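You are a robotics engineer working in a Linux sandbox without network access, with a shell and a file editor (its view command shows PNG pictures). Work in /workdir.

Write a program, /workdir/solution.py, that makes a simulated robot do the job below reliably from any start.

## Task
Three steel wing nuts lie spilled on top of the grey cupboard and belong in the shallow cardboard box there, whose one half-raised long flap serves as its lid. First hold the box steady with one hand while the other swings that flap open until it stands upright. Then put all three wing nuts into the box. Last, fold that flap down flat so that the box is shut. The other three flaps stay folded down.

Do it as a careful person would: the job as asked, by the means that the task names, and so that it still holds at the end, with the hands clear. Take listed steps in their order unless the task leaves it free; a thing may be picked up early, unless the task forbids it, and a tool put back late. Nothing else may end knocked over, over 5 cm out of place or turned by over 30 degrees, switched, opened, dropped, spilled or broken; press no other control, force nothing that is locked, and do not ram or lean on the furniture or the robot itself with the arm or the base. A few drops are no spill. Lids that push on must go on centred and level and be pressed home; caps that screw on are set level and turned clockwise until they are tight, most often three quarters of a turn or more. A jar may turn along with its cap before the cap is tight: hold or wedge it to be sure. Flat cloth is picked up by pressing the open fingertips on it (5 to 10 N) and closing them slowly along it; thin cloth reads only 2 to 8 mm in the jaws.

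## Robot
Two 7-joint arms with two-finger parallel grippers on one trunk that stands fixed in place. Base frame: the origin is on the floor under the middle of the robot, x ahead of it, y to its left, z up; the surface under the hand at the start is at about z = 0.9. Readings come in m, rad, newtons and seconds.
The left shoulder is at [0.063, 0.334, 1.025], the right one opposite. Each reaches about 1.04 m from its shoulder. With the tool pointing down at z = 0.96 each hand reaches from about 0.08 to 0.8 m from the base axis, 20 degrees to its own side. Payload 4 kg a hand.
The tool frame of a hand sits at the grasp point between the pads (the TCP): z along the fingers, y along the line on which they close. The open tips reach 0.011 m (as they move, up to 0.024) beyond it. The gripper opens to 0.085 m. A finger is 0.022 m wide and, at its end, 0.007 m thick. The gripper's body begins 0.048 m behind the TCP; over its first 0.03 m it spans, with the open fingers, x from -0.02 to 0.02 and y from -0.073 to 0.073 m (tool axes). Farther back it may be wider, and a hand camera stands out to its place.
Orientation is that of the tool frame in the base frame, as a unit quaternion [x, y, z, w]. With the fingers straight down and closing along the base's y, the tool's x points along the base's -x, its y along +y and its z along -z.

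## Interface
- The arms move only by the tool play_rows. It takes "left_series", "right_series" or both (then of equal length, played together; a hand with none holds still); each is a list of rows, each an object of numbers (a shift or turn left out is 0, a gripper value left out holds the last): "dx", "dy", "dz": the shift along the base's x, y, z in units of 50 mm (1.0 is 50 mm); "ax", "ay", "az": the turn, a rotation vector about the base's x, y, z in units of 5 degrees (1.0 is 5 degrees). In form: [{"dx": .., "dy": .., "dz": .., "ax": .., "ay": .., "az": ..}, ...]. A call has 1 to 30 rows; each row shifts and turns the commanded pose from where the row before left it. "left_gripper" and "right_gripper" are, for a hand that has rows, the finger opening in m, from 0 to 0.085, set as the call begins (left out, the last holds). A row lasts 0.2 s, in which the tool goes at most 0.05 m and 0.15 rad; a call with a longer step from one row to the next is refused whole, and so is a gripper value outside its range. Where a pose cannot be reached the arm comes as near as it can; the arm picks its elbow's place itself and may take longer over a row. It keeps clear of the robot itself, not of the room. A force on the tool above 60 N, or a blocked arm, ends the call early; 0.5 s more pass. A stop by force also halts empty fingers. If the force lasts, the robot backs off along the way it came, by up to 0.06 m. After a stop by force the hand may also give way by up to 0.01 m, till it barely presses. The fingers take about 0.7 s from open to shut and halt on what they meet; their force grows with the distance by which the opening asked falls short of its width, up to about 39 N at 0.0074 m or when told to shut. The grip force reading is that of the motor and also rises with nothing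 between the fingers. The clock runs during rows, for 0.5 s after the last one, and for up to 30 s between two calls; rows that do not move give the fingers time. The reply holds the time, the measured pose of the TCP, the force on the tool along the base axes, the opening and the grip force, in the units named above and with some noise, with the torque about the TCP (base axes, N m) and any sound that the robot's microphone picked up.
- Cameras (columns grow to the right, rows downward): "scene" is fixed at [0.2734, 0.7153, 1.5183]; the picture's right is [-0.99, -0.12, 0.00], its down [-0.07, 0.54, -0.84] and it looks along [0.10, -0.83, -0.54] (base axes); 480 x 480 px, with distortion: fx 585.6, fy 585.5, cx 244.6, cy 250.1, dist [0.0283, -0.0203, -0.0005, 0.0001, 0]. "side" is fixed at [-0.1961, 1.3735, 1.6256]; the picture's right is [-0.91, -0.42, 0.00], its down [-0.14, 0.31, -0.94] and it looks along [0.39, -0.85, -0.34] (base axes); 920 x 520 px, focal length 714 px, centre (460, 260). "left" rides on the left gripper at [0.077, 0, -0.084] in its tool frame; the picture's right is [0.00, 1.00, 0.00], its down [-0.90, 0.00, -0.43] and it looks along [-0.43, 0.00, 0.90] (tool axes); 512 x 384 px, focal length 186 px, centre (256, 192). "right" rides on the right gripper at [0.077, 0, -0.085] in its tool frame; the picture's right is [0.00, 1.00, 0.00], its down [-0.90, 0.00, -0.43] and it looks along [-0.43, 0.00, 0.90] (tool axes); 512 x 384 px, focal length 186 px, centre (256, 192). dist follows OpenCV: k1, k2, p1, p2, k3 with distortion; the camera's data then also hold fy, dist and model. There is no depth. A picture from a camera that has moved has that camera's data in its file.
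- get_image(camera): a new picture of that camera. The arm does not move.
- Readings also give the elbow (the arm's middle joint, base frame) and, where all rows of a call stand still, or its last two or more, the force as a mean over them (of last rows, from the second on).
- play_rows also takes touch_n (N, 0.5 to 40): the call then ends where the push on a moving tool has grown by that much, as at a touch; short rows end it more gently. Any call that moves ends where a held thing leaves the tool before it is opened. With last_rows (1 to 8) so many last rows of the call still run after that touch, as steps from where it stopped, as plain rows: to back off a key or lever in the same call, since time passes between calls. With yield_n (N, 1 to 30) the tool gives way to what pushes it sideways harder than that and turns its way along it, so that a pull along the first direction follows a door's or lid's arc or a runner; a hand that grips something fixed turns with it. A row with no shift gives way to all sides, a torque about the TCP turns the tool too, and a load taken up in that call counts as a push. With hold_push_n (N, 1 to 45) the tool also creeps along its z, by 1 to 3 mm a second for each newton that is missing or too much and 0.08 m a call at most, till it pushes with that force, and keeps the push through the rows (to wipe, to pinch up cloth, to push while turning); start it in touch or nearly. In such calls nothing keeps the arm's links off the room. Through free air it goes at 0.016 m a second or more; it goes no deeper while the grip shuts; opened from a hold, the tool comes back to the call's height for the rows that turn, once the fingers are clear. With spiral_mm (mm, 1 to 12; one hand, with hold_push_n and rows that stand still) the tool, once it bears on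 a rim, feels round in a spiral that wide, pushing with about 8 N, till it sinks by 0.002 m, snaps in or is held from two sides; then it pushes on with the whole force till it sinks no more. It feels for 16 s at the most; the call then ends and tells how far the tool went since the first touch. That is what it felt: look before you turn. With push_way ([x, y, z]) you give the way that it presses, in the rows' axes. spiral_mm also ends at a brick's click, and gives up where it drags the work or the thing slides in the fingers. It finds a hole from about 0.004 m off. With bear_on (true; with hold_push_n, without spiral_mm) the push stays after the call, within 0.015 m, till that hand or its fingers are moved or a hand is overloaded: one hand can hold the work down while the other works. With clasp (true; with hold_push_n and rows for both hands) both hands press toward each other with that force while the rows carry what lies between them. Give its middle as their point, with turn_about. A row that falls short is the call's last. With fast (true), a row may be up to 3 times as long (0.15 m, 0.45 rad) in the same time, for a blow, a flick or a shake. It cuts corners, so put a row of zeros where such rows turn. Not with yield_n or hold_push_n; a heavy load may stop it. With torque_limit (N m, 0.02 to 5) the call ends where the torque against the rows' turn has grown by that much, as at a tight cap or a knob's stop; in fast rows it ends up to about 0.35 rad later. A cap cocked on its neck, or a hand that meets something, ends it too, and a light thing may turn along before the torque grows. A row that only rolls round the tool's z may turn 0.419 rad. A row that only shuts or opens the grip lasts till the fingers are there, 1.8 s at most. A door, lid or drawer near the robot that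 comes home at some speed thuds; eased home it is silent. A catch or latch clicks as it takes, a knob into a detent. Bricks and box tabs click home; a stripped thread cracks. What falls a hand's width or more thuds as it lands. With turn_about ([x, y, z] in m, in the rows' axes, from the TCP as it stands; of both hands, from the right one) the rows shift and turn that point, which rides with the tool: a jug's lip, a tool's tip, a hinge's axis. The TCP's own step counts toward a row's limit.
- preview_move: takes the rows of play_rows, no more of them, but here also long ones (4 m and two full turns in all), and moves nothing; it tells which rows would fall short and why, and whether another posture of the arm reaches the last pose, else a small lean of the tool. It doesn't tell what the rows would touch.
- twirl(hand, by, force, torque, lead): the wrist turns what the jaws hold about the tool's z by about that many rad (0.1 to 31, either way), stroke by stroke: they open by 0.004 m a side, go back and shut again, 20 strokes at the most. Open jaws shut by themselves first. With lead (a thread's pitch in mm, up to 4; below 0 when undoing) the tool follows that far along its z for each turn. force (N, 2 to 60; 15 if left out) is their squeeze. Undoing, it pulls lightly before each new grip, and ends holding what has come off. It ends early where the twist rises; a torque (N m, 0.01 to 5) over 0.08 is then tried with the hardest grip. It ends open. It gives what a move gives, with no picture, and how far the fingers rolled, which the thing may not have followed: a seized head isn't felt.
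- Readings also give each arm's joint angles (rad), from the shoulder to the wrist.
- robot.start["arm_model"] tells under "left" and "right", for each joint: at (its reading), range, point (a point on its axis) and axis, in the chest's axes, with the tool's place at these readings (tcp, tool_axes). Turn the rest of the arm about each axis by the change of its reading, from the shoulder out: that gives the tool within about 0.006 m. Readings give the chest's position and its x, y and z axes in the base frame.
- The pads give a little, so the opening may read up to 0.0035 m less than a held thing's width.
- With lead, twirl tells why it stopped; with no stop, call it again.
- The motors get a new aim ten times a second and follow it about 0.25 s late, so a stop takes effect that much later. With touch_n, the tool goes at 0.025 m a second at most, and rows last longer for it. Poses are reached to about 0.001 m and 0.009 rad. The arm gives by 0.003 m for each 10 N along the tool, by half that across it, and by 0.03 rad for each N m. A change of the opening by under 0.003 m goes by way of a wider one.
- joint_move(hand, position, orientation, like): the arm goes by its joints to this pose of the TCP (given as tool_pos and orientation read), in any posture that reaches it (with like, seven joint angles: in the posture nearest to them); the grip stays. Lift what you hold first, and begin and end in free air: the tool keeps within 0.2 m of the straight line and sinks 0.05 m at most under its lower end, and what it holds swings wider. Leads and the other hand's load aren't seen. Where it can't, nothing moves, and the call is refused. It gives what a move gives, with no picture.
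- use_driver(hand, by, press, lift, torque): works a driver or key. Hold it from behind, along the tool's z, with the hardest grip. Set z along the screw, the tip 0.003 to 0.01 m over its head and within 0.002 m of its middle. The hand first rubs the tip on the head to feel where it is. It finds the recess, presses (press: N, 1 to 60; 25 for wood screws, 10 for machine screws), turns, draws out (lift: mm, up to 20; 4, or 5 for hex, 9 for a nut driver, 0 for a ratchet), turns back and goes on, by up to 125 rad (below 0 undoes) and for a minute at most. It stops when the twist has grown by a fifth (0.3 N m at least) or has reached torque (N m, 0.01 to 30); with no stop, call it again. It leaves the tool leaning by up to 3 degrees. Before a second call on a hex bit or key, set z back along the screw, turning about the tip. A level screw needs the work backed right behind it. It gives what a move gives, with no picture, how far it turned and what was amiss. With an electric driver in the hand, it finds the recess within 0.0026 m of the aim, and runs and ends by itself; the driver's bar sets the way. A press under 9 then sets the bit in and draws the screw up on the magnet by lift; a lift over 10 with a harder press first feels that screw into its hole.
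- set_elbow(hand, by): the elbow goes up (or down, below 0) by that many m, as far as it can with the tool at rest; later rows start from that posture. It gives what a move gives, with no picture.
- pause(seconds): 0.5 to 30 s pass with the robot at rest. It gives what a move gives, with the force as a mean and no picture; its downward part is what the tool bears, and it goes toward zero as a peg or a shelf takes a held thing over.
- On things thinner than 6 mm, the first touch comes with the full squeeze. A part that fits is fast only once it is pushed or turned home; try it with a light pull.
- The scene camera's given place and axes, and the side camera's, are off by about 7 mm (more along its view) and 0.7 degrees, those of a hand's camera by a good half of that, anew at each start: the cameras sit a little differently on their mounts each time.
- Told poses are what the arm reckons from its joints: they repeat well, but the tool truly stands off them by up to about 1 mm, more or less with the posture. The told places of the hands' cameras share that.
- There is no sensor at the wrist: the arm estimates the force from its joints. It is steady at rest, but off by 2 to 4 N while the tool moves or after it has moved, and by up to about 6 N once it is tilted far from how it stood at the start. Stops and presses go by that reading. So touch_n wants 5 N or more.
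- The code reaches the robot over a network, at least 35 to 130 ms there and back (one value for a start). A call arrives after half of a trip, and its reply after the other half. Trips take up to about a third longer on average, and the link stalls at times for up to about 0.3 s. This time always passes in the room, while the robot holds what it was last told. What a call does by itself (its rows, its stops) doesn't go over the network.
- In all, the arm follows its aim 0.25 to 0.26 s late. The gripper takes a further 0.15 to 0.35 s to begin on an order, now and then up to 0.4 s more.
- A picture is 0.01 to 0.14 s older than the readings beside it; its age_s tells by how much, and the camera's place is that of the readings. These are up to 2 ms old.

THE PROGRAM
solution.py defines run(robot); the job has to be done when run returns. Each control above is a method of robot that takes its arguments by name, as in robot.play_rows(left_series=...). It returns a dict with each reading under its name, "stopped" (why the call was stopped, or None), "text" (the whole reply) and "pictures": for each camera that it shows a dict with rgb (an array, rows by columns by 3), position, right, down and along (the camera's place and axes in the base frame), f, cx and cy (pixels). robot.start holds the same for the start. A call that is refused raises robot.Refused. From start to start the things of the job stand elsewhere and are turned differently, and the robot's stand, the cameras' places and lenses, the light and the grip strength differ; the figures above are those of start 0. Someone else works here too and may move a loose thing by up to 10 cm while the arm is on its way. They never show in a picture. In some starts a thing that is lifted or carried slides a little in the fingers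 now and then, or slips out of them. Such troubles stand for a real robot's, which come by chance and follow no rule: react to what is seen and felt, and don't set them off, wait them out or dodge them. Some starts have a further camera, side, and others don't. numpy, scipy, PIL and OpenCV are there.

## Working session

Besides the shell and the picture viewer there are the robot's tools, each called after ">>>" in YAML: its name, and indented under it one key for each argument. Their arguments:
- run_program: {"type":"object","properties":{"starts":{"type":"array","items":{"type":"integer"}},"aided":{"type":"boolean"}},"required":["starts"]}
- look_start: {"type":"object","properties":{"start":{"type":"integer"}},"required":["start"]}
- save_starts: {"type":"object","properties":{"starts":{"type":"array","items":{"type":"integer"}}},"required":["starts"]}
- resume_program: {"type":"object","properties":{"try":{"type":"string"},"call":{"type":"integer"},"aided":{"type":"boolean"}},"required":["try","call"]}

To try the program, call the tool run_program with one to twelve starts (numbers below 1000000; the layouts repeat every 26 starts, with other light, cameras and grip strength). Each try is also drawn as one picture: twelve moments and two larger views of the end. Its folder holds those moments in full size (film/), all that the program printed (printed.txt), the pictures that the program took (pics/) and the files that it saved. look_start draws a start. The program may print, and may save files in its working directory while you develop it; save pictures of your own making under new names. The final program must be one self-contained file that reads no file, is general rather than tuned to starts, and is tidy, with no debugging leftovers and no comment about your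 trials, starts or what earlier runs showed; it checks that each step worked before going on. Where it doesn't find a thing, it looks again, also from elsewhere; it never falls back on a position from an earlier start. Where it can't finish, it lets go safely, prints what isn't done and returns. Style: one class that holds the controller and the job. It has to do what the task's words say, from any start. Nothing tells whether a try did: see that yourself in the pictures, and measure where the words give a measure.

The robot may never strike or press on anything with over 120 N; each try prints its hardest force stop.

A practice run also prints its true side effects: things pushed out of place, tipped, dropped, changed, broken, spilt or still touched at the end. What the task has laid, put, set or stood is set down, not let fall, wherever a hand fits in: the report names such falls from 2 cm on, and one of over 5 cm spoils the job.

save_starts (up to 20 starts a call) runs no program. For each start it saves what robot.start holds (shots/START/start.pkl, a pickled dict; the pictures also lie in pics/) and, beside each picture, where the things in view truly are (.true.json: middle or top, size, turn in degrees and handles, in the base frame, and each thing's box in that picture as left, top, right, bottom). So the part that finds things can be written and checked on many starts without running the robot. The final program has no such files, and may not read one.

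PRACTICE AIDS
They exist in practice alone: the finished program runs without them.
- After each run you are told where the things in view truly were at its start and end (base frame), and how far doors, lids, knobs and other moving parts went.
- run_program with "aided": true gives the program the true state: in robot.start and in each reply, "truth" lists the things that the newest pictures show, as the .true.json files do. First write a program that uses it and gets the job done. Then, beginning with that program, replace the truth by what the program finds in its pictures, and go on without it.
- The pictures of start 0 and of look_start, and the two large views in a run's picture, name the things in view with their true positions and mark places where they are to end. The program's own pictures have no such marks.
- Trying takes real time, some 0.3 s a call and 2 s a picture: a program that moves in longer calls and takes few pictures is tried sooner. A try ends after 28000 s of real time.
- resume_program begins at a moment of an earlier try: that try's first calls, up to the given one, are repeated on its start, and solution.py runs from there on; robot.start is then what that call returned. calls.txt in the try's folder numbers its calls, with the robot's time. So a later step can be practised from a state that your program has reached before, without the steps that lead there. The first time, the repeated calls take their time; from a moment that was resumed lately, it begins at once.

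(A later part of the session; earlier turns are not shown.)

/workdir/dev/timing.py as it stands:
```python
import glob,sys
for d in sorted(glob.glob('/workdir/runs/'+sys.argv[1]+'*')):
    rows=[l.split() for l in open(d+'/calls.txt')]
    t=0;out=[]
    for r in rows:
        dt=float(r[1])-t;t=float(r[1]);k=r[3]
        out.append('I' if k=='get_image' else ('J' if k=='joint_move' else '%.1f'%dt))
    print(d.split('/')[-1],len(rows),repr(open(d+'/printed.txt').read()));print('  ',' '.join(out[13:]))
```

>>> run_program:
  starts: [7800,7802,7803,7804,7806,7808,7811,7812,7814,7816,7818,7821]

```text
start 7800: the program ran to its end; ended at 197 s after 115 calls; force stops 0; side effects: none; picture: runs/026_start7800/film.png
truly, at the start (base frame, m): sample carton middle [0.56, -0.086, 0.937], turned 90.0 degrees; sample carton front flap middle [0.629, -0.086, 1.011], turned to 45.0 degrees (shut 90.0, open 0.0); wing nut middle [0.405, 0.057, 0.91], turned -99.0 degrees; wing nut middle [0.388, 0.123, 0.91], turned -59.0 degrees; wing nut middle [0.421, 0.226, 0.91], turned 63.0 degrees; sample carton back flap middle [0.504, -0.086, 0.982], turned to 84.0 degrees (shut 90.0, open 0.0); sample carton right flap middle [0.56, 0.077, 0.972], turned to 89.4 degrees (shut 90.0, open 0.0); glue remover spray trigger middle [0.62, 0.235, 1.08], turned to -0.0 degrees (shut 0.0, open 20.0); sample carton left flap middle [0.56, -0.249, 0.972], turned to 89.4 degrees (shut 90.0, open 0.0); glue remover spray middle [0.62, 0.204, 1.012], turned -90.0 degrees; measuring jug middle [0.43, 0.364, 0.972], turned -90.0 degrees
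truly, at the end (base frame, m): sample carton middle [0.56, -0.086, 0.937], turned 90.0 degrees; sample carton front flap middle [0.615, -0.086, 0.977], turned to 90.6 degrees (shut 90.0, open 0.0); wing nut middle [0.607, -0.11, 0.918], turned -90.0 degrees; wing nut middle [0.595, -0.148, 0.918], turned 1.0 degrees; wing nut middle [0.606, -0.052, 0.918], turned 0.0 degrees; measuring jug middle [0.43, 0.364, 0.972], turned -90.0 degrees; lid middle [0.45, 0.544, 1.115], turned -90.0 degrees; gear oil bottle middle [0.45, 0.544, 1.011], turned -90.0 degrees; sample carton left flap middle [0.56, -0.249, 0.972], turned to 90.0 degrees (shut 90.0, open 0.0); glue remover spray trigger middle [0.62, 0.235, 1.08], turned to -0.0 degrees (shut 0.0, open 20.0); sample carton back flap middle [0.504, -0.086, 0.977], turned to 90.4 degrees (shut 90.0, open 0.0); glue remover spray middle [0.62, 0.204, 1.012], turned -90.0 degrees; sample carton right flap middle [0.559, 0.077, 0.972], turned to 90.0 degrees (shut 90.0, open 0.0)
truly, parts that move: sample carton front flap turns from 90 (shut) to 0 (open) degrees: 45 at the start, -1.1 to 90.6 on the way, 90.6 at the end; sample carton back flap turns from 90 (shut) to 0 (open) degrees: 84 at the start, 84 to 90.6 on the way, 90.4 at the end; sample carton right flap turns from 90 (shut) to 0 (open) degrees: 89.4 at the start, 89.4 to 90.1 on the way, 90 at the end; glue remover spray trigger turns from 0 (shut) to 20 (open) degrees: -0 at the start, -0 to -0 on the way, -0 at the end; sample carton left flap turns from 90 (shut) to 0 (open) degrees: 89.4 at the start, 89.4 to 90.1 on the way, 90 at the end

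start 7802: the program ran to its end; ended at 204 s after 116 calls; force stops 0; side effects: none; picture: runs/026_start7802/film.png
truly, at the start (base frame, m): sample carton middle [0.612, -0.125, 0.937], turned 85.0 degrees; sample carton front flap middle [0.681, -0.131, 1.011], turned to 45.0 degrees (shut 90.0, open 0.0); wing nut middle [0.389, -0.189, 0.91], turned -59.0 degrees; wing nut middle [0.357, -0.093, 0.91], turned 103.0 degrees; wing nut middle [0.345, 0.188, 0.91], turned -138.0 degrees; glue remover spray trigger middle [0.62, 0.197, 1.08], turned to -0.0 degrees (shut 0.0, open 20.0); measuring jug middle [0.43, 0.327, 0.972], turned -90.0 degrees; glue remover spray middle [0.62, 0.167, 1.012], turned -90.0 degrees; sample carton right flap middle [0.626, 0.038, 0.972], turned to 89.4 degrees (shut 90.0, open 0.0); sample carton back flap middle [0.557, -0.12, 0.982], turned to 84.0 degrees (shut 90.0, open 0.0); sample carton left flap middle [0.598, -0.287, 0.972], turned to 89.4 degrees (shut 90.0, open 0.0); lid middle [0.45, 0.506, 1.115], turned -90.0 degrees; gear oil bottle middle [0.45, 0.506, 1.011], turned -90.0 degrees
truly, at the end (base frame, m): sample carton middle [0.612, -0.125, 0.937], turned 85.0 degrees; sample carton front flap middle [0.667, -0.13, 0.977], turned to 90.6 degrees (shut 90.0, open 0.0); wing nut middle [0.657, -0.132, 0.918], turned -5.0 degrees; wing nut middle [0.655, -0.168, 0.918], turned 176.0 degrees; wing nut middle [0.658, -0.095, 0.918], turned 174.0 degrees; lid middle [0.45, 0.506, 1.115], turned -90.0 degrees; measuring jug middle [0.43, 0.327, 0.972], turned -90.0 degrees; gear oil bottle middle [0.45, 0.506, 1.011], turned -90.0 degrees; glue remover spray trigger middle [0.62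, 0.197, 1.08], turned to -0.0 degrees (shut 0.0, open 20.0); sample carton left flap middle [0.598, -0.287, 0.972], turned to 90.0 degrees (shut 90.0, open 0.0); sample carton back flap middle [0.557, -0.12, 0.977], turned to 90.4 degrees (shut 90.0, open 0.0); glue remover spray middle [0.62, 0.167, 1.012], turned -90.0 degrees
truly, parts that move: sample carton front flap turns from 90 (shut) to 0 (open) degrees: 45 at the start, 0.2 to 90.6 on the way, 90.6 at the end; glue remover spray trigger turns from 0 (shut) to 20 (open) degrees: -0 at the start, -0 to -0 on the way, -0 at the end; sample carton right flap turns from 90 (shut) to 0 (open) degrees: 89.4 at the start, 89.4 to 90 on the way, 90 at the end; sample carton back flap turns from 90 (shut) to 0 (open) degrees: 84 at the start, 84 to 90.6 on the way, 90.4 at the end; sample carton left flap turns from 90 (shut) to 0 (open) degrees: 89.4 at the start, 89.4 to 90 on the way, 90 at the end

start 7803: the program ran to its end; ended at 219 s after 128 calls; force stops 0; side effects: none; picture: runs/026_start7803/film.png
truly, at the start (base frame, m): sample carton middle [0.518, -0.05, 0.937], turned 90.0 degrees; sample carton front flap middle [0.587, -0.05, 1.011], turned to 45.0 degrees (shut 90.0, open 0.0); wing nut middle [0.309, -0.036, 0.91], turned -127.0 degrees; sample carton top [0.518, -0.05, 0.908], turned 90.0 degrees; wing nut middle [0.359, -0.152, 0.91], turned 28.0 degrees; wing nut middle [0.352, 0.02, 0.91], turned 98.0 degrees; sample carton back flap middle [0.462, -0.05, 0.982], turned to 84.0 degrees (shut 90.0, open 0.0); sample carton right flap middle [0.518, 0.113, 0.972], turned to 89.4 degrees (shut 90.0, open 0.0); glue remover spray trigger middle [0.578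, 0.271, 1.08], turned to -0.0 degrees (shut 0.0, open 20.0); sample carton left flap middle [0.518, -0.213, 0.972], turned to 89.4 degrees (shut 90.0, open 0.0); glue remover spray middle [0.578, 0.24, 1.012], turned -90.0 degrees; measuring jug middle [0.388, 0.4, 0.972], turned -90.0 degrees
truly, at the end (base frame, m): sample carton middle [0.519, -0.051, 0.937], turned 90.0 degrees; sample carton front flap middle [0.574, -0.051, 0.977], turned to 90.6 degrees (shut 90.0, open 0.0); wing nut middle [0.567, -0.016, 0.918], turned 179.0 degrees; sample carton top [0.519, -0.051, 0.908], turned 90.0 degrees; wing nut middle [0.564, -0.089, 0.918], turned 23.0 degrees; wing nut middle [0.569, -0.113, 0.913], turned 50.0 degrees; measuring jug middle [0.388, 0.4, 0.972], turned -90.0 degrees; lid middle [0.408, 0.58, 1.115], turned -90.0 degrees; glue remover spray trigger middle [0.578, 0.271, 1.08], turned to -0.0 degrees (shut 0.0, open 20.0); gear oil bottle middle [0.408, 0.58, 1.011], turned -90.0 degrees; sample carton left flap middle [0.519, -0.214, 0.972], turned to 90.0 degrees (shut 90.0, open 0.0); glue remover spray middle [0.578, 0.24, 1.012], turned -90.0 degrees; sample carton right flap middle [0.519, 0.112, 0.972], turned to 90.0 degrees (shut 90.0, open 0.0); sample carton back flap middle [0.463, -0.051, 0.977], turned to 90.4 degrees (shut 90.0, open 0.0); funnel middle [0.588, 0.5, 0.962], turned -90.0 degrees
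truly, parts that move: sample carton front flap turns from 90 (shut) to 0 (open) degrees: 45 at the start, -0 to 90.6 on the way, 90.6 at the end; sample carton back flap turns from 90 (shut) to 0 (open) degrees: 84 at the start, 84 to 90.6 on the way, 90.4 at the end; sample carton right flap turns from 90 (shut) to 0 (open) degrees: 89.4 at the start, 89.4 to 90.1 on the way, 90 at the end; glue remover spray trigger turns from 0 (shut) to 20 (open) degrees: -0 at the start, -0 to -0 on the way, -0 at the end; sample carton left flap turns from 90 (shut) to 0 (open) degrees: 89.4 at the start, 89.4 to 90.1 on the way, 90 at the end

start 7804: the program ran to its end; ended at 212 s after 116 calls; force stops 0; side effects: none; picture: runs/026_start7804/film.png
truly, at the start (base frame, m): sample carton middle [0.56, -0.105, 0.937], turned 90.0 degrees; sample carton front flap middle [0.629, -0.105, 1.011], turned to 45.0 degrees (shut 90.0, open 0.0); wing nut middle [0.417, -0.083, 0.91], turned 93.0 degrees; wing nut middle [0.453, 0.132, 0.91], turned -170.0 degrees; wing nut middle [0.472, 0.214, 0.91], turned 78.0 degrees; sample carton back flap middle [0.504, -0.105, 0.982], turned to 84.0 degrees (shut 90.0, open 0.0); glue remover spray trigger middle [0.62, 0.215, 1.08], turned to -0.0 degrees (shut 0.0, open 20.0); sample carton left flap middle [0.56, -0.268, 0.972], turned to 89.4 degrees (shut 90.0, open 0.0); measuring jug middle [0.43, 0.345, 0.972], turned -90.0 degrees; sample carton right flap middle [0.56, 0.058, 0.972], turned to 89.4 degrees (shut 90.0, open 0.0); glue remover spray middle [0.62, 0.185, 1.012], turned -90.0 degrees; lid middle [0.45, 0.525, 1.115], turned -90.0 degrees; gear oil bottle middle [0.45, 0.525,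 1.011], turned -90.0 degrees
truly, at the end (base frame, m): sample carton middle [0.56, -0.105, 0.937], turned 90.0 degrees; sample carton front flap middle [0.615, -0.105, 0.977], turned to 90.6 degrees (shut 90.0, open 0.0); wing nut middle [0.605, -0.14, 0.918], turned 93.0 degrees; sample carton top [0.56, -0.105, 0.908], turned 90.0 degrees; wing nut middle [0.61, -0.081, 0.918], turned 90.0 degrees; wing nut middle [0.597, -0.042, 0.918], turned 179.0 degrees; lid middle [0.45, 0.525, 1.115], turned -90.0 degrees; measuring jug middle [0.43, 0.345, 0.972], turned -90.0 degrees; gear oil bottle middle [0.45, 0.525, 1.011], turned -90.0 degrees; sample carton left flap middle [0.56, -0.268, 0.972], turned to 90.0 degrees (shut 90.0, open 0.0); glue remover spray trigger middle [0.62, 0.215, 1.08], turned to -0.0 degrees (shut 0.0, open 20.0); sample carton back flap middle [0.504, -0.105, 0.977], turned to 90.4 degrees (shut 90.0, open 0.0); glue remover spray middle [0.62, 0.185, 1.012], turned -90.0 degrees
truly, parts that move: sample carton front flap turns from 90 (shut) to 0 (open) degrees: 45 at the start, -0.5 to 90.6 on the way, 90.6 at the end; sample carton back flap turns from 90 (shut) to 0 (open) degrees: 84 at the start, 84 to 90.6 on the way, 90.4 at the end; glue remover spray trigger turns from 0 (shut) to 20 (open) degrees: -0 at the start, -0 to -0 on the way, -0 at the end; sample carton left flap turns from 90 (shut) to 0 (open) degrees: 89.4 at the start, 89.4 to 90.1 on the way, 90 at the end; sample carton right flap turns from 90 (shut) to 0 (open) degrees: 89.4 at the start, 89.4 to 90.1 on the way, 90 at the end

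start 7806: the program ran to its end; ended at 212 s after 117 calls; force stops 0; side effects: none; picture: runs/026_start7806/film.png
truly, at the start (base frame, m): sample carton middle [0.56, -0.156, 0.937], turned 90.0 degrees; sample carton front flap middle [0.629, -0.156, 1.011], turned to 45.0 degrees (shut 90.0, open 0.0); wing nut middle [0.384, -0.257, 0.91], turned 166.0 degrees; wing nut middle [0.323, 0.067, 0.91], turned 111.0 degrees; wing nut middle [0.32, -0.217, 0.91], turned -83.0 degrees; sample carton back flap middle [0.504, -0.156, 0.982], turned to 84.0 degrees (shut 90.0, open 0.0); sample carton left flap middle [0.56, -0.319, 0.972], turned to 89.4 degrees (shut 90.0, open 0.0); sample carton right flap middle [0.56, 0.007, 0.972], turned to 89.4 degrees (shut 90.0, open 0.0); glue remover spray trigger middle [0.62, 0.164, 1.08], turned to -0.0 degrees (shut 0.0, open 20.0); glue remover spray middle [0.62, 0.134, 1.012], turned -90.0 degrees; measuring jug middle [0.43, 0.294, 0.972], turned -90.0 degrees; lid middle [0.45, 0.474, 1.115], turned -90.0 degrees
truly, at the end (base frame, m): sample carton middle [0.56, -0.156, 0.937], turned 90.0 degrees; sample carton front flap middle [0.615, -0.156, 0.977], turned to 90.6 degrees (shut 90.0, open 0.0); wing nut middle [0.593, -0.156, 0.918], turned 180.0 degrees; wing nut middle [0.607, -0.122, 0.918], turned -179.0 degrees; wing nut middle [0.605, -0.193, 0.918], turned 1.0 degrees; lid middle [0.45, 0.474, 1.115], turned -90.0 degrees; measuring jug middle [0.43, 0.294, 0.972], turned -90.0 degrees; gear oil bottle middle [0.45, 0.474, 1.011], turned -90.0 degrees; sample carton left flap middle [0.56, -0.319, 0.972], turned to 90.0 degrees (shut 90.0, open 0.0); sample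 carton back flap middle [0.504, -0.156, 0.977], turned to 90.4 degrees (shut 90.0, open 0.0); glue remover spray trigger middle [0.62, 0.164, 1.08], turned to -0.0 degrees (shut 0.0, open 20.0); funnel middle [0.63, 0.394, 0.962], turned -90.0 degrees
truly, parts that move: sample carton front flap turns from 90 (shut) to 0 (open) degrees: 45 at the start, -1.1 to 90.6 on the way, 90.6 at the end; sample carton back flap turns from 90 (shut) to 0 (open) degrees: 84 at the start, 84 to 90.6 on the way, 90.4 at the end; sample carton left flap turns from 90 (shut) to 0 (open) degrees: 89.4 at the start, 89.4 to 90 on the way, 90 at the end; sample carton right flap turns from 90 (shut) to 0 (open) degrees: 89.4 at the start, 89.4 to 90 on the way, 90 at the end; glue remover spray trigger turns from 0 (shut) to 20 (open) degrees: -0 at the start, -0 to -0 on the way, -0 at the end

start 7808: the program ran to its end; ended at 213 s after 114 calls; force stops 0; side effects: none; picture: runs/026_start7808/film.png
truly, at the start (base frame, m): sample carton middle [0.606, -0.087, 0.937], turned 91.0 degrees; sample carton front flap middle [0.675, -0.086, 1.011], turned to 45.0 degrees (shut 90.0, open 0.0); wing nut middle [0.394, -0.019, 0.91], turned 62.0 degrees; sample carton top [0.606, -0.087, 0.908], turned 91.0 degrees; wing nut middle [0.381, 0.119, 0.91], turned 51.0 degrees; wing nut middle [0.372, 0.258, 0.91], turned -155.0 degrees; sample carton back flap middle [0.55, -0.087, 0.982], turned to 84.0 degrees (shut 90.0, open 0.0); glue remover spray trigger middle [0.621, 0.271, 1.08], turned to -0.0 degrees (shut 0.0, open 20.0); sample carton right flap middle [0.605, 0.076, 0.972], turned to 89.4 degrees (shut 90.0, open 0.0); measuring jug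 middle [0.431, 0.401, 0.972], turned -90.0 degrees; glue remover spray middle [0.621, 0.241, 1.012], turned -90.0 degrees; sample carton left flap middle [0.608, -0.25, 0.972], turned to 89.4 degrees (shut 90.0, open 0.0); lid middle [0.451, 0.58, 1.115], turned -90.0 degrees
truly, at the end (base frame, m): sample carton middle [0.606, -0.087, 0.937], turned 91.0 degrees; sample carton front flap middle [0.661, -0.086, 0.977], turned to 90.6 degrees (shut 90.0, open 0.0); wing nut middle [0.652, -0.089, 0.918], turned -179.0 degrees; wing nut middle [0.652, -0.124, 0.918], turned -178.0 degrees; wing nut middle [0.639, -0.053, 0.918], turned -179.0 degrees; measuring jug middle [0.431, 0.401, 0.972], turned -90.0 degrees; lid middle [0.451, 0.58, 1.115], turned -90.0 degrees; gear oil bottle middle [0.451, 0.58, 1.011], turned -90.0 degrees; glue remover spray trigger middle [0.621, 0.271, 1.08], turned to -0.0 degrees (shut 0.0, open 20.0); sample carton left flap middle [0.608, -0.25, 0.972], turned to 90.0 degrees (shut 90.0, open 0.0); glue remover spray middle [0.621, 0.241, 1.012], turned -90.0 degrees; sample carton back flap middle [0.55, -0.087, 0.977], turned to 90.3 degrees (shut 90.0, open 0.0)
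truly, parts that move: sample carton front flap turns from 90 (shut) to 0 (open) degrees: 45 at the start, -0.2 to 90.6 on the way, 90.6 at the end; sample carton back flap turns from 90 (shut) to 0 (open) degrees: 84 at the start, 84 to 90.6 on the way, 90.3 at the end; glue remover spray trigger turns from 0 (shut) to 20 (open) degrees: -0 at the start, -0 to -0 on the way, -0 at the end; sample carton right flap turns from 90 (shut) to 0 (open) degrees: 89.4 at the start, 89.4 to 90 on the way, 90 at the end; sample carton left flap turns from 90 (shut) to 0 (open) degrees: 89.4 at the start, 89.4 to 90 on the way, 90 at the end

start 7811: the program ran to its end; ended at 200 s after 114 calls; force stops 0; side effects: none; picture: runs/026_start7811/film.png
truly, at the start (base frame, m): sample carton middle [0.56, -0.077, 0.937], turned 90.0 degrees; sample carton front flap middle [0.629, -0.077, 1.011], turned to 45.0 degrees (shut 90.0, open 0.0); wing nut middle [0.353, 0.02, 0.91], turned -75.0 degrees; wing nut middle [0.399, 0.171, 0.91], turned -84.0 degrees; wing nut middle [0.533, 0.199, 0.91], turned 180.0 degrees; sample carton back flap middle [0.504, -0.077, 0.982], turned to 84.0 degrees (shut 90.0, open 0.0); sample carton right flap middle [0.56, 0.086, 0.972], turned to 89.4 degrees (shut 90.0, open 0.0); glue remover spray trigger middle [0.62, 0.243, 1.08], turned to -0.0 degrees (shut 0.0, open 20.0); sample carton left flap middle [0.56, -0.24, 0.972], turned to 89.4 degrees (shut 90.0, open 0.0); glue remover spray middle [0.62, 0.213, 1.012], turned -90.0 degrees; measuring jug middle [0.43, 0.374, 0.972], turned -90.0 degrees; lid middle [0.45, 0.553, 1.115], turned -90.0 degrees
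truly, at the end (base frame, m): sample carton middle [0.56, -0.077, 0.937], turned 90.0 degrees; sample carton front flap middle [0.615, -0.077, 0.977], turned to 90.6 degrees (shut 90.0, open 0.0); wing nut middle [0.606, -0.041, 0.918], turned 1.0 degrees; wing nut middle [0.608, -0.139, 0.918], turned -180.0 degrees; wing nut middle [0.604, -0.1, 0.918], turned -180.0 degrees; measuring jug middle [0.43, 0.374, 0.972], turned -90.0 degrees; lid middle [0.45, 0.553, 1.115], turned -90.0 degrees; gear oil bottle middle [0.45, 0.553, 1.011], turned -90.0 degrees; glue remover spray trigger middle [0.62, 0.243, 1.08], turned to -0.0 degrees (shut 0.0, open 20.0); sample carton left flap middle [0.56, -0.24, 0.972], turned to 90.0 degrees (shut 90.0, open 0.0); sample carton back flap middle [0.504, -0.077, 0.977], turned to 90.4 degrees (shut 90.0, open 0.0); glue remover spray middle [0.62, 0.213, 1.012], turned -90.0 degrees; sample carton right flap middle [0.56, 0.086, 0.972], turned to 90.0 degrees (shut 90.0, open 0.0)
truly, parts that move: sample carton front flap turns from 90 (shut) to 0 (open) degrees: 45 at the start, 0.9 to 90.6 on the way, 90.6 at the end; sample carton back flap turns from 90 (shut) to 0 (open) degrees: 84 at the start, 84 to 90.6 on the way, 90.4 at the end; sample carton right flap turns from 90 (shut) to 0 (open) degrees: 89.4 at the start, 89.4 to 90.1 on the way, 90 at the end; glue remover spray trigger turns from 0 (shut) to 20 (open) degrees: -0 at the start, -0 to -0 on the way, -0 at the end; sample carton left flap turns from 90 (shut) to 0 (open) degrees: 89.4 at the start, 89.4 to 90.1 on the way, 90 at the end

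start 7812: the program ran to its end; ended at 223 s after 135 calls; force stops 0; side effects: none; picture: runs/026_start7812/film.png
truly, at the start (base frame, m): sample carton middle [0.556, -0.071, 0.937], turned 85.0 degrees; sample carton front flap middle [0.625, -0.077, 1.011], turned to 45.0 degrees (shut 90.0, open 0.0); wing nut middle [0.391, -0.11, 0.91], turned 153.0 degrees; sample carton top [0.556, -0.071, 0.908], turned 85.0 degrees; wing nut middle [0.388, 0.043, 0.91], turned 125.0 degrees; wing nut middle [0.387, 0.215, 0.91], turned 6.0 degrees; sample carton left flap middle [0.542, -0.233, 0.972], turned to 89.4 degrees (shut 90.0, open 0.0); sample carton back flap middle [0.5, -0.066, 0.982], turned to 84.0 degrees (shut 90.0, open 0.0); sample carton right flap middle [0.57, 0.092, 0.972], turned to 89.4 degrees (shut 90.0, open 0.0); glue remover spray trigger middle [0.614, 0.271, 1.08], turned to -0.0 degrees (shut 0.0, open 20.0); measuring jug middle [0.424, 0.401, 0.972], turned -90.0 degrees; glue remover spray middle [0.614, 0.241, 1.012], turned -90.0 degrees
truly, at the end (base frame, m): sample carton middle [0.555, -0.071, 0.937], turned 85.0 degrees; sample carton front flap middle [0.61, -0.075, 0.977], turned to 90.6 degrees (shut 90.0, open 0.0); wing nut middle [0.597, -0.118, 0.918], turned -164.0 degrees; wing nut middle [0.603, -0.037, 0.918], turned 161.0 degrees; wing nut middle [0.597, -0.087, 0.918], turned -95.0 degrees; measuring jug middle [0.424, 0.401, 0.972], turned -90.0 degrees; glue remover spray trigger middle [0.614, 0.271, 1.08], turned to -0.0 degrees (shut 0.0, open 20.0); sample carton left flap middle [0.541, -0.233, 0.972], turned to 90.0 degrees (shut 90.0, open 0.0); gear oil bottle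 middle [0.444, 0.58, 1.011], turned -90.0 degrees; glue remover spray middle [0.614, 0.241, 1.012], turned -90.0 degrees; sample carton back flap middle [0.5, -0.066, 0.977], turned to 90.4 degrees (shut 90.0, open 0.0); sample carton right flap middle [0.568, 0.092, 0.972], turned to 90.0 degrees (shut 90.0, open 0.0)
truly, parts that move: sample carton front flap turns from 90 (shut) to 0 (open) degrees: 45 at the start, -0.6 to 90.6 on the way, 90.6 at the end; sample carton left flap turns from 90 (shut) to 0 (open) degrees: 89.4 at the start, 89.4 to 90.2 on the way, 90 at the end; sample carton back flap turns from 90 (shut) to 0 (open) degrees: 84 at the start, 84 to 90.6 on the way, 90.4 at the end; sample carton right flap turns from 90 (shut) to 0 (open) degrees: 89.4 at the start, 89.4 to 90.2 on the way, 90 at the end; glue remover spray trigger turns from 0 (shut) to 20 (open) degrees: -0 at the start, -0 to -0 on the way, -0 at the end

start 7814: the program ran to its end; ended at 224 s after 130 calls; force stops 0; side effects: none; picture: runs/026_start7814/film.png
truly, at the start (base frame, m): sample carton middle [0.609, -0.023, 0.937], turned 93.0 degrees; sample carton front flap middle [0.678, -0.019, 1.011], turned to 45.0 degrees (shut 90.0, open 0.0); wing nut middle [0.453, 0.013, 0.91], turned 156.0 degrees; sample carton top [0.609, -0.023, 0.908], turned 93.0 degrees; wing nut middle [0.456, -0.16, 0.91], turned 94.0 degrees; wing nut middle [0.365, 0.042, 0.91], turned -60.0 degrees; sample carton back flap middle [0.553, -0.026, 0.982], turned to 84.0 degrees (shut 90.0, open 0.0); sample carton right flap middle [0.601, 0.14, 0.972], turned to 89.4 degrees (shut 90.0, open 0.0); glue remover spray trigger middle [0.653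, 0.321, 1.08], turned to -0.0 degrees (shut 0.0, open 20.0); glue remover spray middle [0.653, 0.291, 1.012], turned -90.0 degrees; sample carton left flap middle [0.617, -0.186, 0.972], turned to 89.4 degrees (shut 90.0, open 0.0); measuring jug middle [0.463, 0.451, 0.972], turned -90.0 degrees
truly, at the end (base frame, m): sample carton middle [0.608, -0.022, 0.937], turned 93.0 degrees; sample carton front flap middle [0.664, -0.019, 0.977], turned to 90.6 degrees (shut 90.0, open 0.0); wing nut middle [0.655, -0.084, 0.918], turned 161.0 degrees; sample carton top [0.608, -0.022, 0.908], turned 93.0 degrees; wing nut middle [0.671, -0.042, 0.913], turned 70.0 degrees; wing nut middle [0.651, 0.015, 0.918], turned 2.0 degrees; measuring jug middle [0.463, 0.451, 0.972], turned -90.0 degrees; glue remover spray trigger middle [0.653, 0.321, 1.08], turned to -0.0 degrees (shut 0.0, open 20.0); gear oil bottle middle [0.483, 0.63, 1.011], turned -90.0 degrees; glue remover spray middle [0.653, 0.291, 1.012], turned -90.0 degrees; sample carton left flap middle [0.617, -0.185, 0.972], turned to 90.0 degrees (shut 90.0, open 0.0); sample carton right flap middle [0.6, 0.141, 0.972], turned to 90.0 degrees (shut 90.0, open 0.0)
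truly, parts that move: sample carton front flap turns from 90 (shut) to 0 (open) degrees: 45 at the start, 0.3 to 90.6 on the way, 90.6 at the end; sample carton back flap turns from 90 (shut) to 0 (open) degrees: 84 at the start, 84 to 90.6 on the way, 90.4 at the end; sample carton right flap turns from 90 (shut) to 0 (open) degrees: 89.4 at the start, 89.4 to 90.1 on the way, 90 at the end; glue remover spray trigger turns from 0 (shut) to 20 (open) degrees: -0 at the start, -0 to -0 on the way, -0 at the end; sample carton left flap turns from 90 (shut) to 0 (open) degrees: 89.4 at the start, 89.4 to 90.1 on the way, 90 at the end

start 7816: the program ran to its end; ended at 240 s after 139 calls; force stops 0; side effects: none; picture: runs/026_start7816/film.png
truly, at the start (base frame, m): sample carton middle [0.548, -0.1, 0.937], turned 90.0 degrees; sample carton front flap middle [0.617, -0.1, 1.011], turned to 45.0 degrees (shut 90.0, open 0.0); wing nut middle [0.38, -0.276, 0.91], turned 103.0 degrees; sample carton top [0.548, -0.1, 0.908], turned 90.0 degrees; wing nut middle [0.372, -0.145, 0.91], turned 27.0 degrees; wing nut middle [0.406, 0.021, 0.91], turned 27.0 degrees; sample carton left flap middle [0.548, -0.263, 0.972], turned to 89.4 degrees (shut 90.0, open 0.0); sample carton back flap middle [0.492, -0.1, 0.982], turned to 84.0 degrees (shut 90.0, open 0.0); sample carton right flap middle [0.548, 0.063, 0.972], turned to 89.4 degrees (shut 90.0, open 0.0); glue remover spray trigger middle [0.608, 0.221, 1.08], turned to -0.0 degrees (shut 0.0, open 20.0); glue remover spray middle [0.608, 0.19, 1.012], turned -90.0 degrees; measuring jug middle [0.418, 0.35, 0.972], turned -90.0 degrees
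truly, at the end (base frame, m): sample carton middle [0.554, -0.102, 0.937], turned 90.0 degrees; sample carton front flap middle [0.61, -0.102, 0.977], turned to 90.6 degrees (shut 90.0, open 0.0); wing nut middle [0.602, -0.068, 0.918], turned -180.0 degrees; sample carton top [0.554, -0.102, 0.908], turned 90.0 degrees; wing nut middle [0.602, -0.141, 0.918], turned 0.0 degrees; wing nut middle [0.605, -0.104, 0.918], turned 0.0 degrees; measuring jug middle [0.418, 0.35, 0.972], turned -90.0 degrees; gear oil bottle middle [0.438, 0.53, 1.011], turned -90.0 degrees; sample carton left flap middle [0.553, -0.265, 0.972], turned to 90.0 degrees (shut 90.0, open 0.0); glue remover spray trigger middle [0.608, 0.221, 1.08], turned to -0.0 degrees (shut 0.0, open 20.0); sample carton back flap middle [0.499, -0.101, 0.977], turned to 90.4 degrees (shut 90.0, open 0.0); glue remover spray middle [0.608, 0.19, 1.012], turned -90.0 degrees; sample carton right flap middle [0.555, 0.061, 0.972], turned to 90.0 degrees (shut 90.0, open 0.0); funnel middle [0.618, 0.45, 0.962], turned -90.0 degrees
truly, parts that move: sample carton front flap turns from 90 (shut) to 0 (open) degrees: 45 at the start, 1 to 90.6 on the way, 90.6 at the end; sample carton left flap turns from 90 (shut) to 0 (open) degrees: 89.4 at the start, 89.4 to 90.2 on the way, 90 at the end; sample carton back flap turns from 90 (shut) to 0 (open) degrees: 84 at the start, 84 to 90.6 on the way, 90.4 at the end; sample carton right flap turns from 90 (shut) to 0 (open) degrees: 89.4 at the start, 89.4 to 90.2 on the way, 90 at the end; glue remover spray trigger turns from 0 (shut) to 20 (open) degrees: -0 at the start, -0 to -0 on the way, -0 at the end

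start 7818: the program ran to its end; ended at 209 s after 116 calls; force stops 0; side effects: none; picture: runs/026_start7818/film.png
truly, at the start (base frame, m): sample carton middle [0.56, -0.108, 0.937], turned 90.0 degrees; sample carton front flap middle [0.629, -0.108, 1.011], turned to 45.0 degrees (shut 90.0, open 0.0); wing nut middle [0.344, -0.27, 0.91], turned 174.0 degrees; wing nut middle [0.419, 0.042, 0.91], turned -58.0 degrees; wing nut middle [0.381, 0.19, 0.91], turned -63.0 degrees; sample carton left flap middle [0.56, -0.271, 0.972], turned to 89.4 degrees (shut 90.0, open 0.0); sample carton back flap middle [0.504, -0.108, 0.982], turned to 84.0 degrees (shut 90.0, open 0.0); sample carton right flap middle [0.56, 0.055, 0.972], turned to 89.4 degrees (shut 90.0, open 0.0); glue remover spray trigger middle [0.62, 0.213, 1.08], turned to -0.0 degrees (shut 0.0, open 20.0); measuring jug middle [0.43, 0.343, 0.972], turned -90.0 degrees; glue remover spray middle [0.62, 0.183, 1.012], turned -90.0 degrees; lid middle [0.45, 0.522, 1.115], turned -90.0 degrees
truly, at the end (base frame, m): sample carton middle [0.56, -0.108, 0.937], turned 90.0 degrees; sample carton front flap middle [0.616, -0.108, 0.977], turned to 90.6 degrees (shut 90.0, open 0.0); wing nut middle [0.608, -0.11, 0.918], turned 180.0 degrees; wing nut middle [0.602, -0.147, 0.918], turned -2.0 degrees; wing nut middle [0.61, -0.075, 0.918], turned 179.0 degrees; lid middle [0.45, 0.522, 1.115], turned -90.0 degrees; measuring jug middle [0.43, 0.343, 0.972], turned -90.0 degrees; gear oil bottle middle [0.45, 0.522, 1.011], turned -90.0 degrees; sample carton left flap middle [0.56, -0.271, 0.972], turned to 90.0 degrees (shut 90.0, open 0.0); glue remover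 spray trigger middle [0.62, 0.213, 1.08], turned to -0.0 degrees (shut 0.0, open 20.0); sample carton back flap middle [0.505, -0.108, 0.977], turned to 90.4 degrees (shut 90.0, open 0.0); glue remover spray middle [0.62, 0.183, 1.012], turned -90.0 degrees
truly, parts that move: sample carton front flap turns from 90 (shut) to 0 (open) degrees: 45 at the start, -1.7 to 90.6 on the way, 90.6 at the end; sample carton left flap turns from 90 (shut) to 0 (open) degrees: 89.4 at the start, 89.4 to 90.1 on the way, 90 at the end; sample carton back flap turns from 90 (shut) to 0 (open) degrees: 84 at the start, 84 to 90.6 on the way, 90.4 at the end; sample carton right flap turns from 90 (shut) to 0 (open) degrees: 89.4 at the start, 89.4 to 90.1 on the way, 90 at the end; glue remover spray trigger turns from 0 (shut) to 20 (open) degrees: -0 at the start, -0 to -0 on the way, -0 at the end

start 7821: the program ran to its end; ended at 200 s after 113 calls; force stops 0; side effects: none; picture: runs/026_start7821/film.png
truly, at the start (base frame, m): sample carton middle [0.564, -0.049, 0.937], turned 92.0 degrees; sample carton front flap middle [0.633, -0.047, 1.011], turned to 45.0 degrees (shut 90.0, open 0.0); wing nut middle [0.402, -0.166, 0.91], turned -94.0 degrees; sample carton top [0.564, -0.049, 0.908], turned 92.0 degrees; wing nut middle [0.363, 0.168, 0.91], turned 160.0 degrees; wing nut middle [0.453, 0.257, 0.91], turned 151.0 degrees; sample carton back flap middle [0.508, -0.05, 0.982], turned to 84.0 degrees (shut 90.0, open 0.0); sample carton right flap middle [0.56, 0.114, 0.972], turned to 89.4 degrees (shut 90.0, open 0.0); glue remover spray trigger middle [0.603, 0.271, 1.08], turned to -0.0 degrees (shut 0.0, open 20.0); sample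 carton left flap middle [0.568, -0.212, 0.972], turned to 89.4 degrees (shut 90.0, open 0.0); glue remover spray middle [0.603, 0.24, 1.012], turned -90.0 degrees; measuring jug middle [0.413, 0.4, 0.972], turned -90.0 degrees
truly, at the end (base frame, m): sample carton middle [0.564, -0.049, 0.937], turned 92.0 degrees; sample carton front flap middle [0.619, -0.047, 0.977], turned to 90.6 degrees (shut 90.0, open 0.0); wing nut middle [0.594, -0.018, 0.913], turned -154.0 degrees; sample carton top [0.564, -0.049, 0.908], turned 92.0 degrees; wing nut middle [0.614, -0.084, 0.918], turned -178.0 degrees; wing nut middle [0.609, 0.013, 0.918], turned -166.0 degrees; measuring jug middle [0.413, 0.4, 0.972], turned -90.0 degrees; lid middle [0.433, 0.58, 1.115], turned -90.0 degrees; glue remover spray trigger middle [0.603, 0.271, 1.08], turned to -0.0 degrees (shut 0.0, open 20.0); gear oil bottle middle [0.433, 0.58, 1.011], turned -90.0 degrees; sample carton left flap middle [0.568, -0.212, 0.972], turned to 90.0 degrees (shut 90.0, open 0.0); glue remover spray middle [0.603, 0.24, 1.012], turned -90.0 degrees; sample carton right flap middle [0.56, 0.114, 0.972], turned to 90.0 degrees (shut 90.0, open 0.0); sample carton back flap middle [0.508, -0.05, 0.977], turned to 90.3 degrees (shut 90.0, open 0.0)
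truly, parts that move: sample carton front flap turns from 90 (shut) to 0 (open) degrees: 45 at the start, -2 to 90.6 on the way, 90.6 at the end; sample carton back flap turns from 90 (shut) to 0 (open) degrees: 84 at the start, 84 to 90.6 on the way, 90.3 at the end; sample carton right flap turns from 90 (shut) to 0 (open) degrees: 89.4 at the start, 89.4 to 90.1 on the way, 90 at the end; glue remover spray trigger turns from 0 (shut) to 20 (open) degrees: -0 at the start, -0 to -0 on the way, -0 at the end; sample carton left flap turns from 90 (shut) to 0 (open) degrees: 89.4 at the start, 89.4 to 90.1 on the way, 90 at the end
```

```bash
cd /workdir && python3 dev/timing.py 026; for s in 7803 7812 7814 7816; do echo $s; ls runs/026_start$s/pics | grep png | tr '\n' ' '; echo; done
```

```text
026_start7800 115 ''
   3.7 I 1.6 3.1 1.6 1.9 2.1 1.6 3.5 1.2 1.9 I 2.5 I 1.5 3.4 J 3.2 I I 2.4 I I 2.3 I 1.8 I I 4.6 2.0 I 2.4 1.3 2.2 2.1 1.2 3.4 I 2.0 2.8 1.9 1.6 0.9 I 4.2 2.0 3.0 I 1.5 1.2 2.0 2.1 1.2 2.6 I 2.1 2.7 2.0 1.5 1.0 I 3.6 2.8 3.4 I 2.1 1.3 2.0 2.2 1.1 3.4 I 2.0 2.7 2.2 1.6 1.3 I 4.0 2.0 I 2.6 I 4.4 3.8 0.8 2.1 4.1 1.1 3.6 I 1.8 I 2.1 3.9 6.1 1.3 2.6 I 1.9 I 2.0
026_start7802 116 ''
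   3.0 3.6 I 2.1 3.2 1.5 2.0 2.1 1.8 3.5 1.2 2.5 I 1.9 I 1.5 3.2 J 2.6 I I 2.4 I I 2.3 I 1.6 I I 4.3 2.1 3.4 I 1.8 1.1 2.1 2.0 1.1 3.8 I 2.0 2.8 1.9 1.8 0.9 I 4.6 3.1 I 2.1 1.1 2.2 2.2 1.1 3.7 I 2.0 2.8 1.9 1.7 1.0 I 4.5 2.0 I 1.3 1.2 2.1 2.2 1.1 3.8 I 2.0 2.8 1.9 1.8 0.9 I 3.6 J 2.2 I 2.5 I 4.4 3.8 0.7 2.2 4.0 1.2 3.6 I 2.0 I 2.8 4.7 6.2 1.3 2.9 I 1.8 I 1.8
026_start7803 128 ''
   I 3.0 3.5 I 1.6 2.6 1.5 2.5 2.9 1.6 4.3 1.2 1.9 I 2.6 I 1.4 3.3 3.1 I I 1.6 I I 1.7 I 2.3 I I 4.6 3.6 I 1.3 1.2 1.9 2.2 1.2 3.0 I 2.0 3.0 2.2 1.7 1.0 I 3.8 J 2.9 I 1.4 1.1 3.0 2.1 1.2 2.0 I 2.1 2.7 2.2 1.5 1.0 I 4.2 2.8 3.5 I 2.1 1.2 2.0 2.2 1.1 2.4 I 2.0 2.6 2.0 1.5 1.4 I 4.0 2.7 I I 2.4 I I 1.7 I 2.6 I I 3.8 2.8 I 1.8 I 4.4 4.0 0.7 2.2 4.1 1.1 3.6 I 1.9 I 2.1 3.9 6.1 1.3 2.7 I 1.9 I 2.0
026_start7804 116 ''
   4.4 I 1.4 2.9 1.6 2.0 2.9 1.6 3.7 1.2 1.7 I 2.6 I 2.2 3.4 J 3.1 I I 2.3 I I 2.3 I 1.6 I I 4.6 3.7 I 1.4 1.1 2.0 2.2 1.1 4.5 I 2.0 3.2 2.0 1.8 2.1 I 5.0 J 3.2 I 2.7 1.2 2.0 2.1 1.2 2.1 I 2.0 2.8 2.4 1.5 1.0 I 3.8 2.2 4.6 I 2.8 0.9 2.0 2.2 1.2 4.5 I 2.0 3.0 2.2 1.6 1.5 I 3.4 J 2.7 I 2.5 I 3.8 3.9 1.6 2.0 4.0 1.2 3.6 I 2.0 I 2.3 3.8 6.4 1.4 2.7 I 2.0 I 2.1
026_start7806 117 ''
   I 2.3 4.0 I 1.5 2.9 1.7 2.0 2.2 1.8 4.4 1.3 2.0 I 1.9 I 1.5 3.7 J 3.2 I I 2.4 I I 2.5 I 2.4 I I 4.9 2.2 3.9 I 2.2 1.2 2.1 2.2 1.3 3.7 I 2.1 2.9 2.0 1.7 1.1 I 3.4 J 2.4 I 1.4 1.2 2.3 2.2 1.3 3.9 I 2.1 2.9 2.0 1.6 1.1 I 3.8 2.2 I 1.5 1.2 2.1 2.0 1.3 2.3 I 2.1 2.8 2.7 1.7 1.4 I 3.2 2.1 I 2.7 I 4.5 4.5 0.8 2.3 4.2 1.2 3.9 I 1.9 I 2.1 4.0 6.1 1.4 2.8 I 2.0 I 2.1
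026_start7808 114 ''
   3.8 I 1.4 3.2 1.6 2.1 2.2 1.7 3.6 1.3 1.8 I 2.6 I 1.6 4.3 3.2 I I 1.8 I I 2.4 I 1.8 I I 4.9 1.9 I 1.9 1.2 2.0 2.5 1.2 3.8 I 2.0 2.8 2.1 1.7 1.4 I 5.2 2.1 4.2 I 2.2 1.2 2.1 2.2 1.3 5.1 I 2.1 2.8 2.1 1.6 1.1 I 4.7 4.0 I 1.6 1.2 2.3 3.0 1.2 5.2 I 2.1 2.9 2.0 1.7 1.1 I 3.7 J 2.8 I 2.8 I 4.5 4.2 0.8 2.3 4.1 1.3 3.7 I 2.0 I 2.9 4.7 5.8 1.5 2.4 I 1.8 I 2.3
026_start7811 114 ''
   3.8 I 1.5 3.0 1.5 2.5 2.9 1.6 3.6 1.1 1.8 I 2.5 I 1.5 3.5 J 3.2 I I 2.4 I I 1.7 I 2.4 I I 4.7 2.2 3.5 I 2.1 1.2 1.9 2.2 1.2 3.6 I 2.2 2.8 1.9 1.6 1.0 I 3.7 3.7 I 1.6 1.2 2.2 2.1 1.2 3.0 I 2.0 2.8 1.9 1.8 1.0 I 4.0 2.6 I 1.3 1.2 1.9 2.2 1.2 4.5 I 2.1 2.7 2.2 1.6 1.5 I 4.2 2.1 I 1.9 I 3.7 4.0 0.7 2.2 3.9 1.1 3.6 I 1.8 I 2.4 3.9 5.8 1.6 2.7 I 1.8 I 2.2
026_start7812 135 ''
   2.9 4.6 I 1.4 2.9 1.6 1.9 2.9 1.5 3.7 1.2 1.7 I 1.7 I 1.4 3.7 2.4 I I 1.5 I I 2.4 I 1.8 I I 4.7 2.1 3.1 I 1.3 1.2 2.1 2.2 1.1 2.5 I 2.2 2.7 2.0 1.5 1.0 I 3.6 2.4 I 2.1 1.2 1.9 2.0 1.1 2.1 I 2.0 2.8 2.1 1.6 0.9 I 3.4 2.1 I 1.3 1.2 1.9 2.0 2.1 1.6 1.9 2.2 I I 2.3 I I 2.3 I 2.4 I I 4.7 2.4 I 1.3 1.1 2.2 2.2 1.1 4.5 I 2.0 2.7 2.0 1.5 1.1 I 4.6 2.8 I 2.5 I 4.4 3.7 0.8 1.9 4.1 1.2 3.5 I 1.9 I 2.8 3.9 6.2 2.1 2.8 I 1.8 I 2.1
026_start7814 130 ''
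   3.8 I 1.5 2.9 1.6 2.0 2.2 2.4 3.5 1.4 2.0 I 2.0 I 1.5 3.5 J 3.2 I I 2.4 I I 2.6 I 2.0 I I 4.0 J 2.0 3.0 I 1.8 1.2 2.0 2.2 1.2 3.3 I 2.2 2.8 2.4 1.7 1.2 I 4.0 J 2.6 I 1.4 1.2 2.2 2.2 1.2 2.4 I 2.1 2.8 2.4 1.7 1.0 I 3.8 2.0 3.8 I 1.8 1.2 2.7 2.2 1.2 2.1 I 2.0 2.8 2.0 1.6 1.0 I 3.9 2.8 I I 1.8 I I 2.4 I 1.6 I I 4.5 J 3.0 I 2.8 I 4.5 4.5 0.8 2.2 4.1 1.2 3.8 I 1.8 I 2.9 4.7 5.8 1.5 2.0 I 2.6 I 2.3
026_start7816 139 ''
   I 2.3 4.0 I 1.6 3.0 1.6 2.1 1.6 2.2 1.7 3.8 1.1 2.0 I 2.0 I 1.5 3.6 J 2.5 I I 2.4 I I 2.4 I 2.3 I I 3.9 2.2 2.9 I 2.6 1.2 2.0 2.7 2.3 1.3 3.1 1.8 I 1.7 1.2 2.0 2.2 1.2 3.5 I 2.0 2.9 2.0 1.6 1.0 I 3.8 3.0 I 1.3 1.2 2.0 3.0 1.2 2.0 I 2.2 2.8 2.0 1.8 1.2 I 3.4 2.8 I I 2.4 I I 1.6 I 2.4 I I 4.0 J 3.2 I 2.8 1.0 2.2 2.2 1.2 2.0 I 2.1 2.8 1.9 1.9 1.0 I 3.4 2.1 I 1.9 I 3.8 4.3 0.8 2.0 3.8 1.2 3.6 I 1.8 I 2.3 3.9 6.2 1.5 2.7 I 1.9 I 2.3
026_start7818 116 ''
   3.0 3.8 I 1.4 3.3 1.5 2.1 2.9 1.6 3.6 1.2 1.8 I 1.8 I 1.5 3.3 J 2.6 I I 2.3 I I 2.4 I 2.4 I I 4.0 2.8 I 1.4 1.2 2.3 2.0 1.2 4.6 I 2.2 2.8 2.2 1.6 1.4 I 4.6 J 2.1 3.3 I 3.0 2.0 2.3 2.6 1.2 2.7 I 2.0 3.0 2.0 1.6 1.2 I 4.3 1.9 I 1.6 1.3 2.2 2.0 1.9 2.7 I 2.1 2.7 2.0 1.7 1.0 I 3.4 2.8 I 1.8 I 3.7 3.8 0.8 2.9 4.1 1.3 3.6 I 1.8 I 2.1 4.1 6.4 1.3 2.7 I 1.8 I 2.1
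026_start7821 113 ''
   4.5 I 1.4 2.8 1.6 2.0 3.1 1.6 3.6 1.1 1.9 I 2.6 I 1.5 4.2 J 3.2 I I 2.4 I I 2.3 I 1.8 I I 4.6 2.2 I 1.8 1.2 2.2 2.2 1.2 2.5 I 2.7 3.8 2.0 1.8 1.7 I 4.3 2.4 I 1.6 1.2 2.0 2.2 1.2 2.9 I 2.1 2.8 2.0 1.6 1.0 I 4.0 2.3 I 1.9 1.2 2.0 2.2 1.2 2.7 I 2.2 3.0 2.0 1.7 1.0 I 3.9 2.1 I 2.6 I 4.4 3.8 0.8 2.2 4.1 1.2 3.7 I 1.8 I 2.1 3.9 6.5 1.4 3.0 I 1.8 I 2.2
7803
000_left.png 000_right.png 000_scene.png 000_side.png 007_left.png 008_right.png 010_left.png 011_right.png 013_left.png 016_left.png 017_right.png 021_right.png 034_right.png 037_right.png 042_left.png 043_right.png 045_left.png 046_right.png 048_left.png 051_left.png 052_right.png 056_left.png 064_left.png 072_left.png 078_right.png 086_right.png 094_right.png 099_right.png 108_right.png 115_right.png 119_left.png 120_right.png 122_left.png 123_right.png 125_left.png 127_left.png 128_right.png 132_right.png 134_right.png 144_right.png 146_right.png 153_right.png 156_right.png 
7812
000_left.png 000_right.png 000_scene.png 000_side.png 005_left.png 006_right.png 008_left.png 009_right.png 012_left.png 014_left.png 015_right.png 019_right.png 032_right.png 034_right.png 040_left.png 041_right.png 043_left.png 044_right.png 046_left.png 049_left.png 050_right.png 055_right.png 064_right.png 071_right.png 075_right.png 084_right.png 091_right.png 095_left.png 106_left.png 107_right.png 109_left.png 110_right.png 113_left.png 115_left.png 116_right.png 120_left.png 128_left.png 135_left.png 139_right.png 141_right.png 151_right.png 153_right.png 161_right.png 163_right.png 
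7814
000_left.png 000_right.png 000_scene.png 000_side.png 004_left.png 005_right.png 007_left.png 008_right.png 010_left.png 013_left.png 014_right.png 018_right.png 031_right.png 033_right.png 040_left.png 041_right.png 043_left.png 044_right.png 047_left.png 049_left.png 050_right.png 057_right.png 066_right.png 074_right.png 079_right.png 088_right.png 095_right.png 100_right.png 109_right.png 116_right.png 120_left.png 121_right.png 123_left.png 124_right.png 126_left.png 128_left.png 129_right.png 134_right.png 136_right.png 146_right.png 148_right.png 155_right.png 158_right.png 
7816
000_left.png 000_right.png 000_scene.png 000_side.png 007_left.png 008_right.png 010_left.png 011_right.png 014_left.png 016_left.png 017_right.png 021_right.png 036_right.png 038_right.png 045_left.png 046_right.png 048_left.png 049_right.png 052_left.png 054_left.png 055_right.png 061_right.png 072_right.png 081_right.png 089_right.png 093_right.png 101_right.png 108_right.png 112_left.png 113_right.png 115_left.png 116_right.png 118_left.png 121_left.png 122_right.png 127_right.png 135_right.png 142_right.png 145_right.png 147_right.png 157_right.png 159_right.png 166_right.png 169_right.png 
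```

```bash
cd /workdir && python3 -B - <<'E'
import cv2,numpy as np
sets=[('026_start7812',('095_left','120_left','128_left')),('026_start7816',('061_right','127_right','135_right')),('025_start2625',('055_right','067_right','130_right')),]
rows=[]
for d,ns in sets:
    ims=[]
    for n in ns:
        im=cv2.imread(f'runs/{d}/pics/{n}.png'); cv2.putText(im,d[9:]+' '+n,(5,378),0,0.6,(255,255,255),2); ims.append(im)
    rows.append(np.hstack(ims))
ims=[]
for d,n in (('026_start7803','115_right'),('026_start7814','116_right'),('026_start7821',None)):
    import glob
    f=f'runs/{d}/pics/{n}.png' if n else sorted(glob.glob(f'runs/{d}/pics/*_right.png'))[-7]
    im=cv2.imread(f); cv2.putText(im,d[9:]+' '+f.split('/')[-1],(5,378),0,0.6,(255,255,255),2); ims.append(im)
rows.append(np.hstack(ims))
cv2.imwrite('dev/incidents.png',np.vstack(rows))
E
```

```text
(no output)
```

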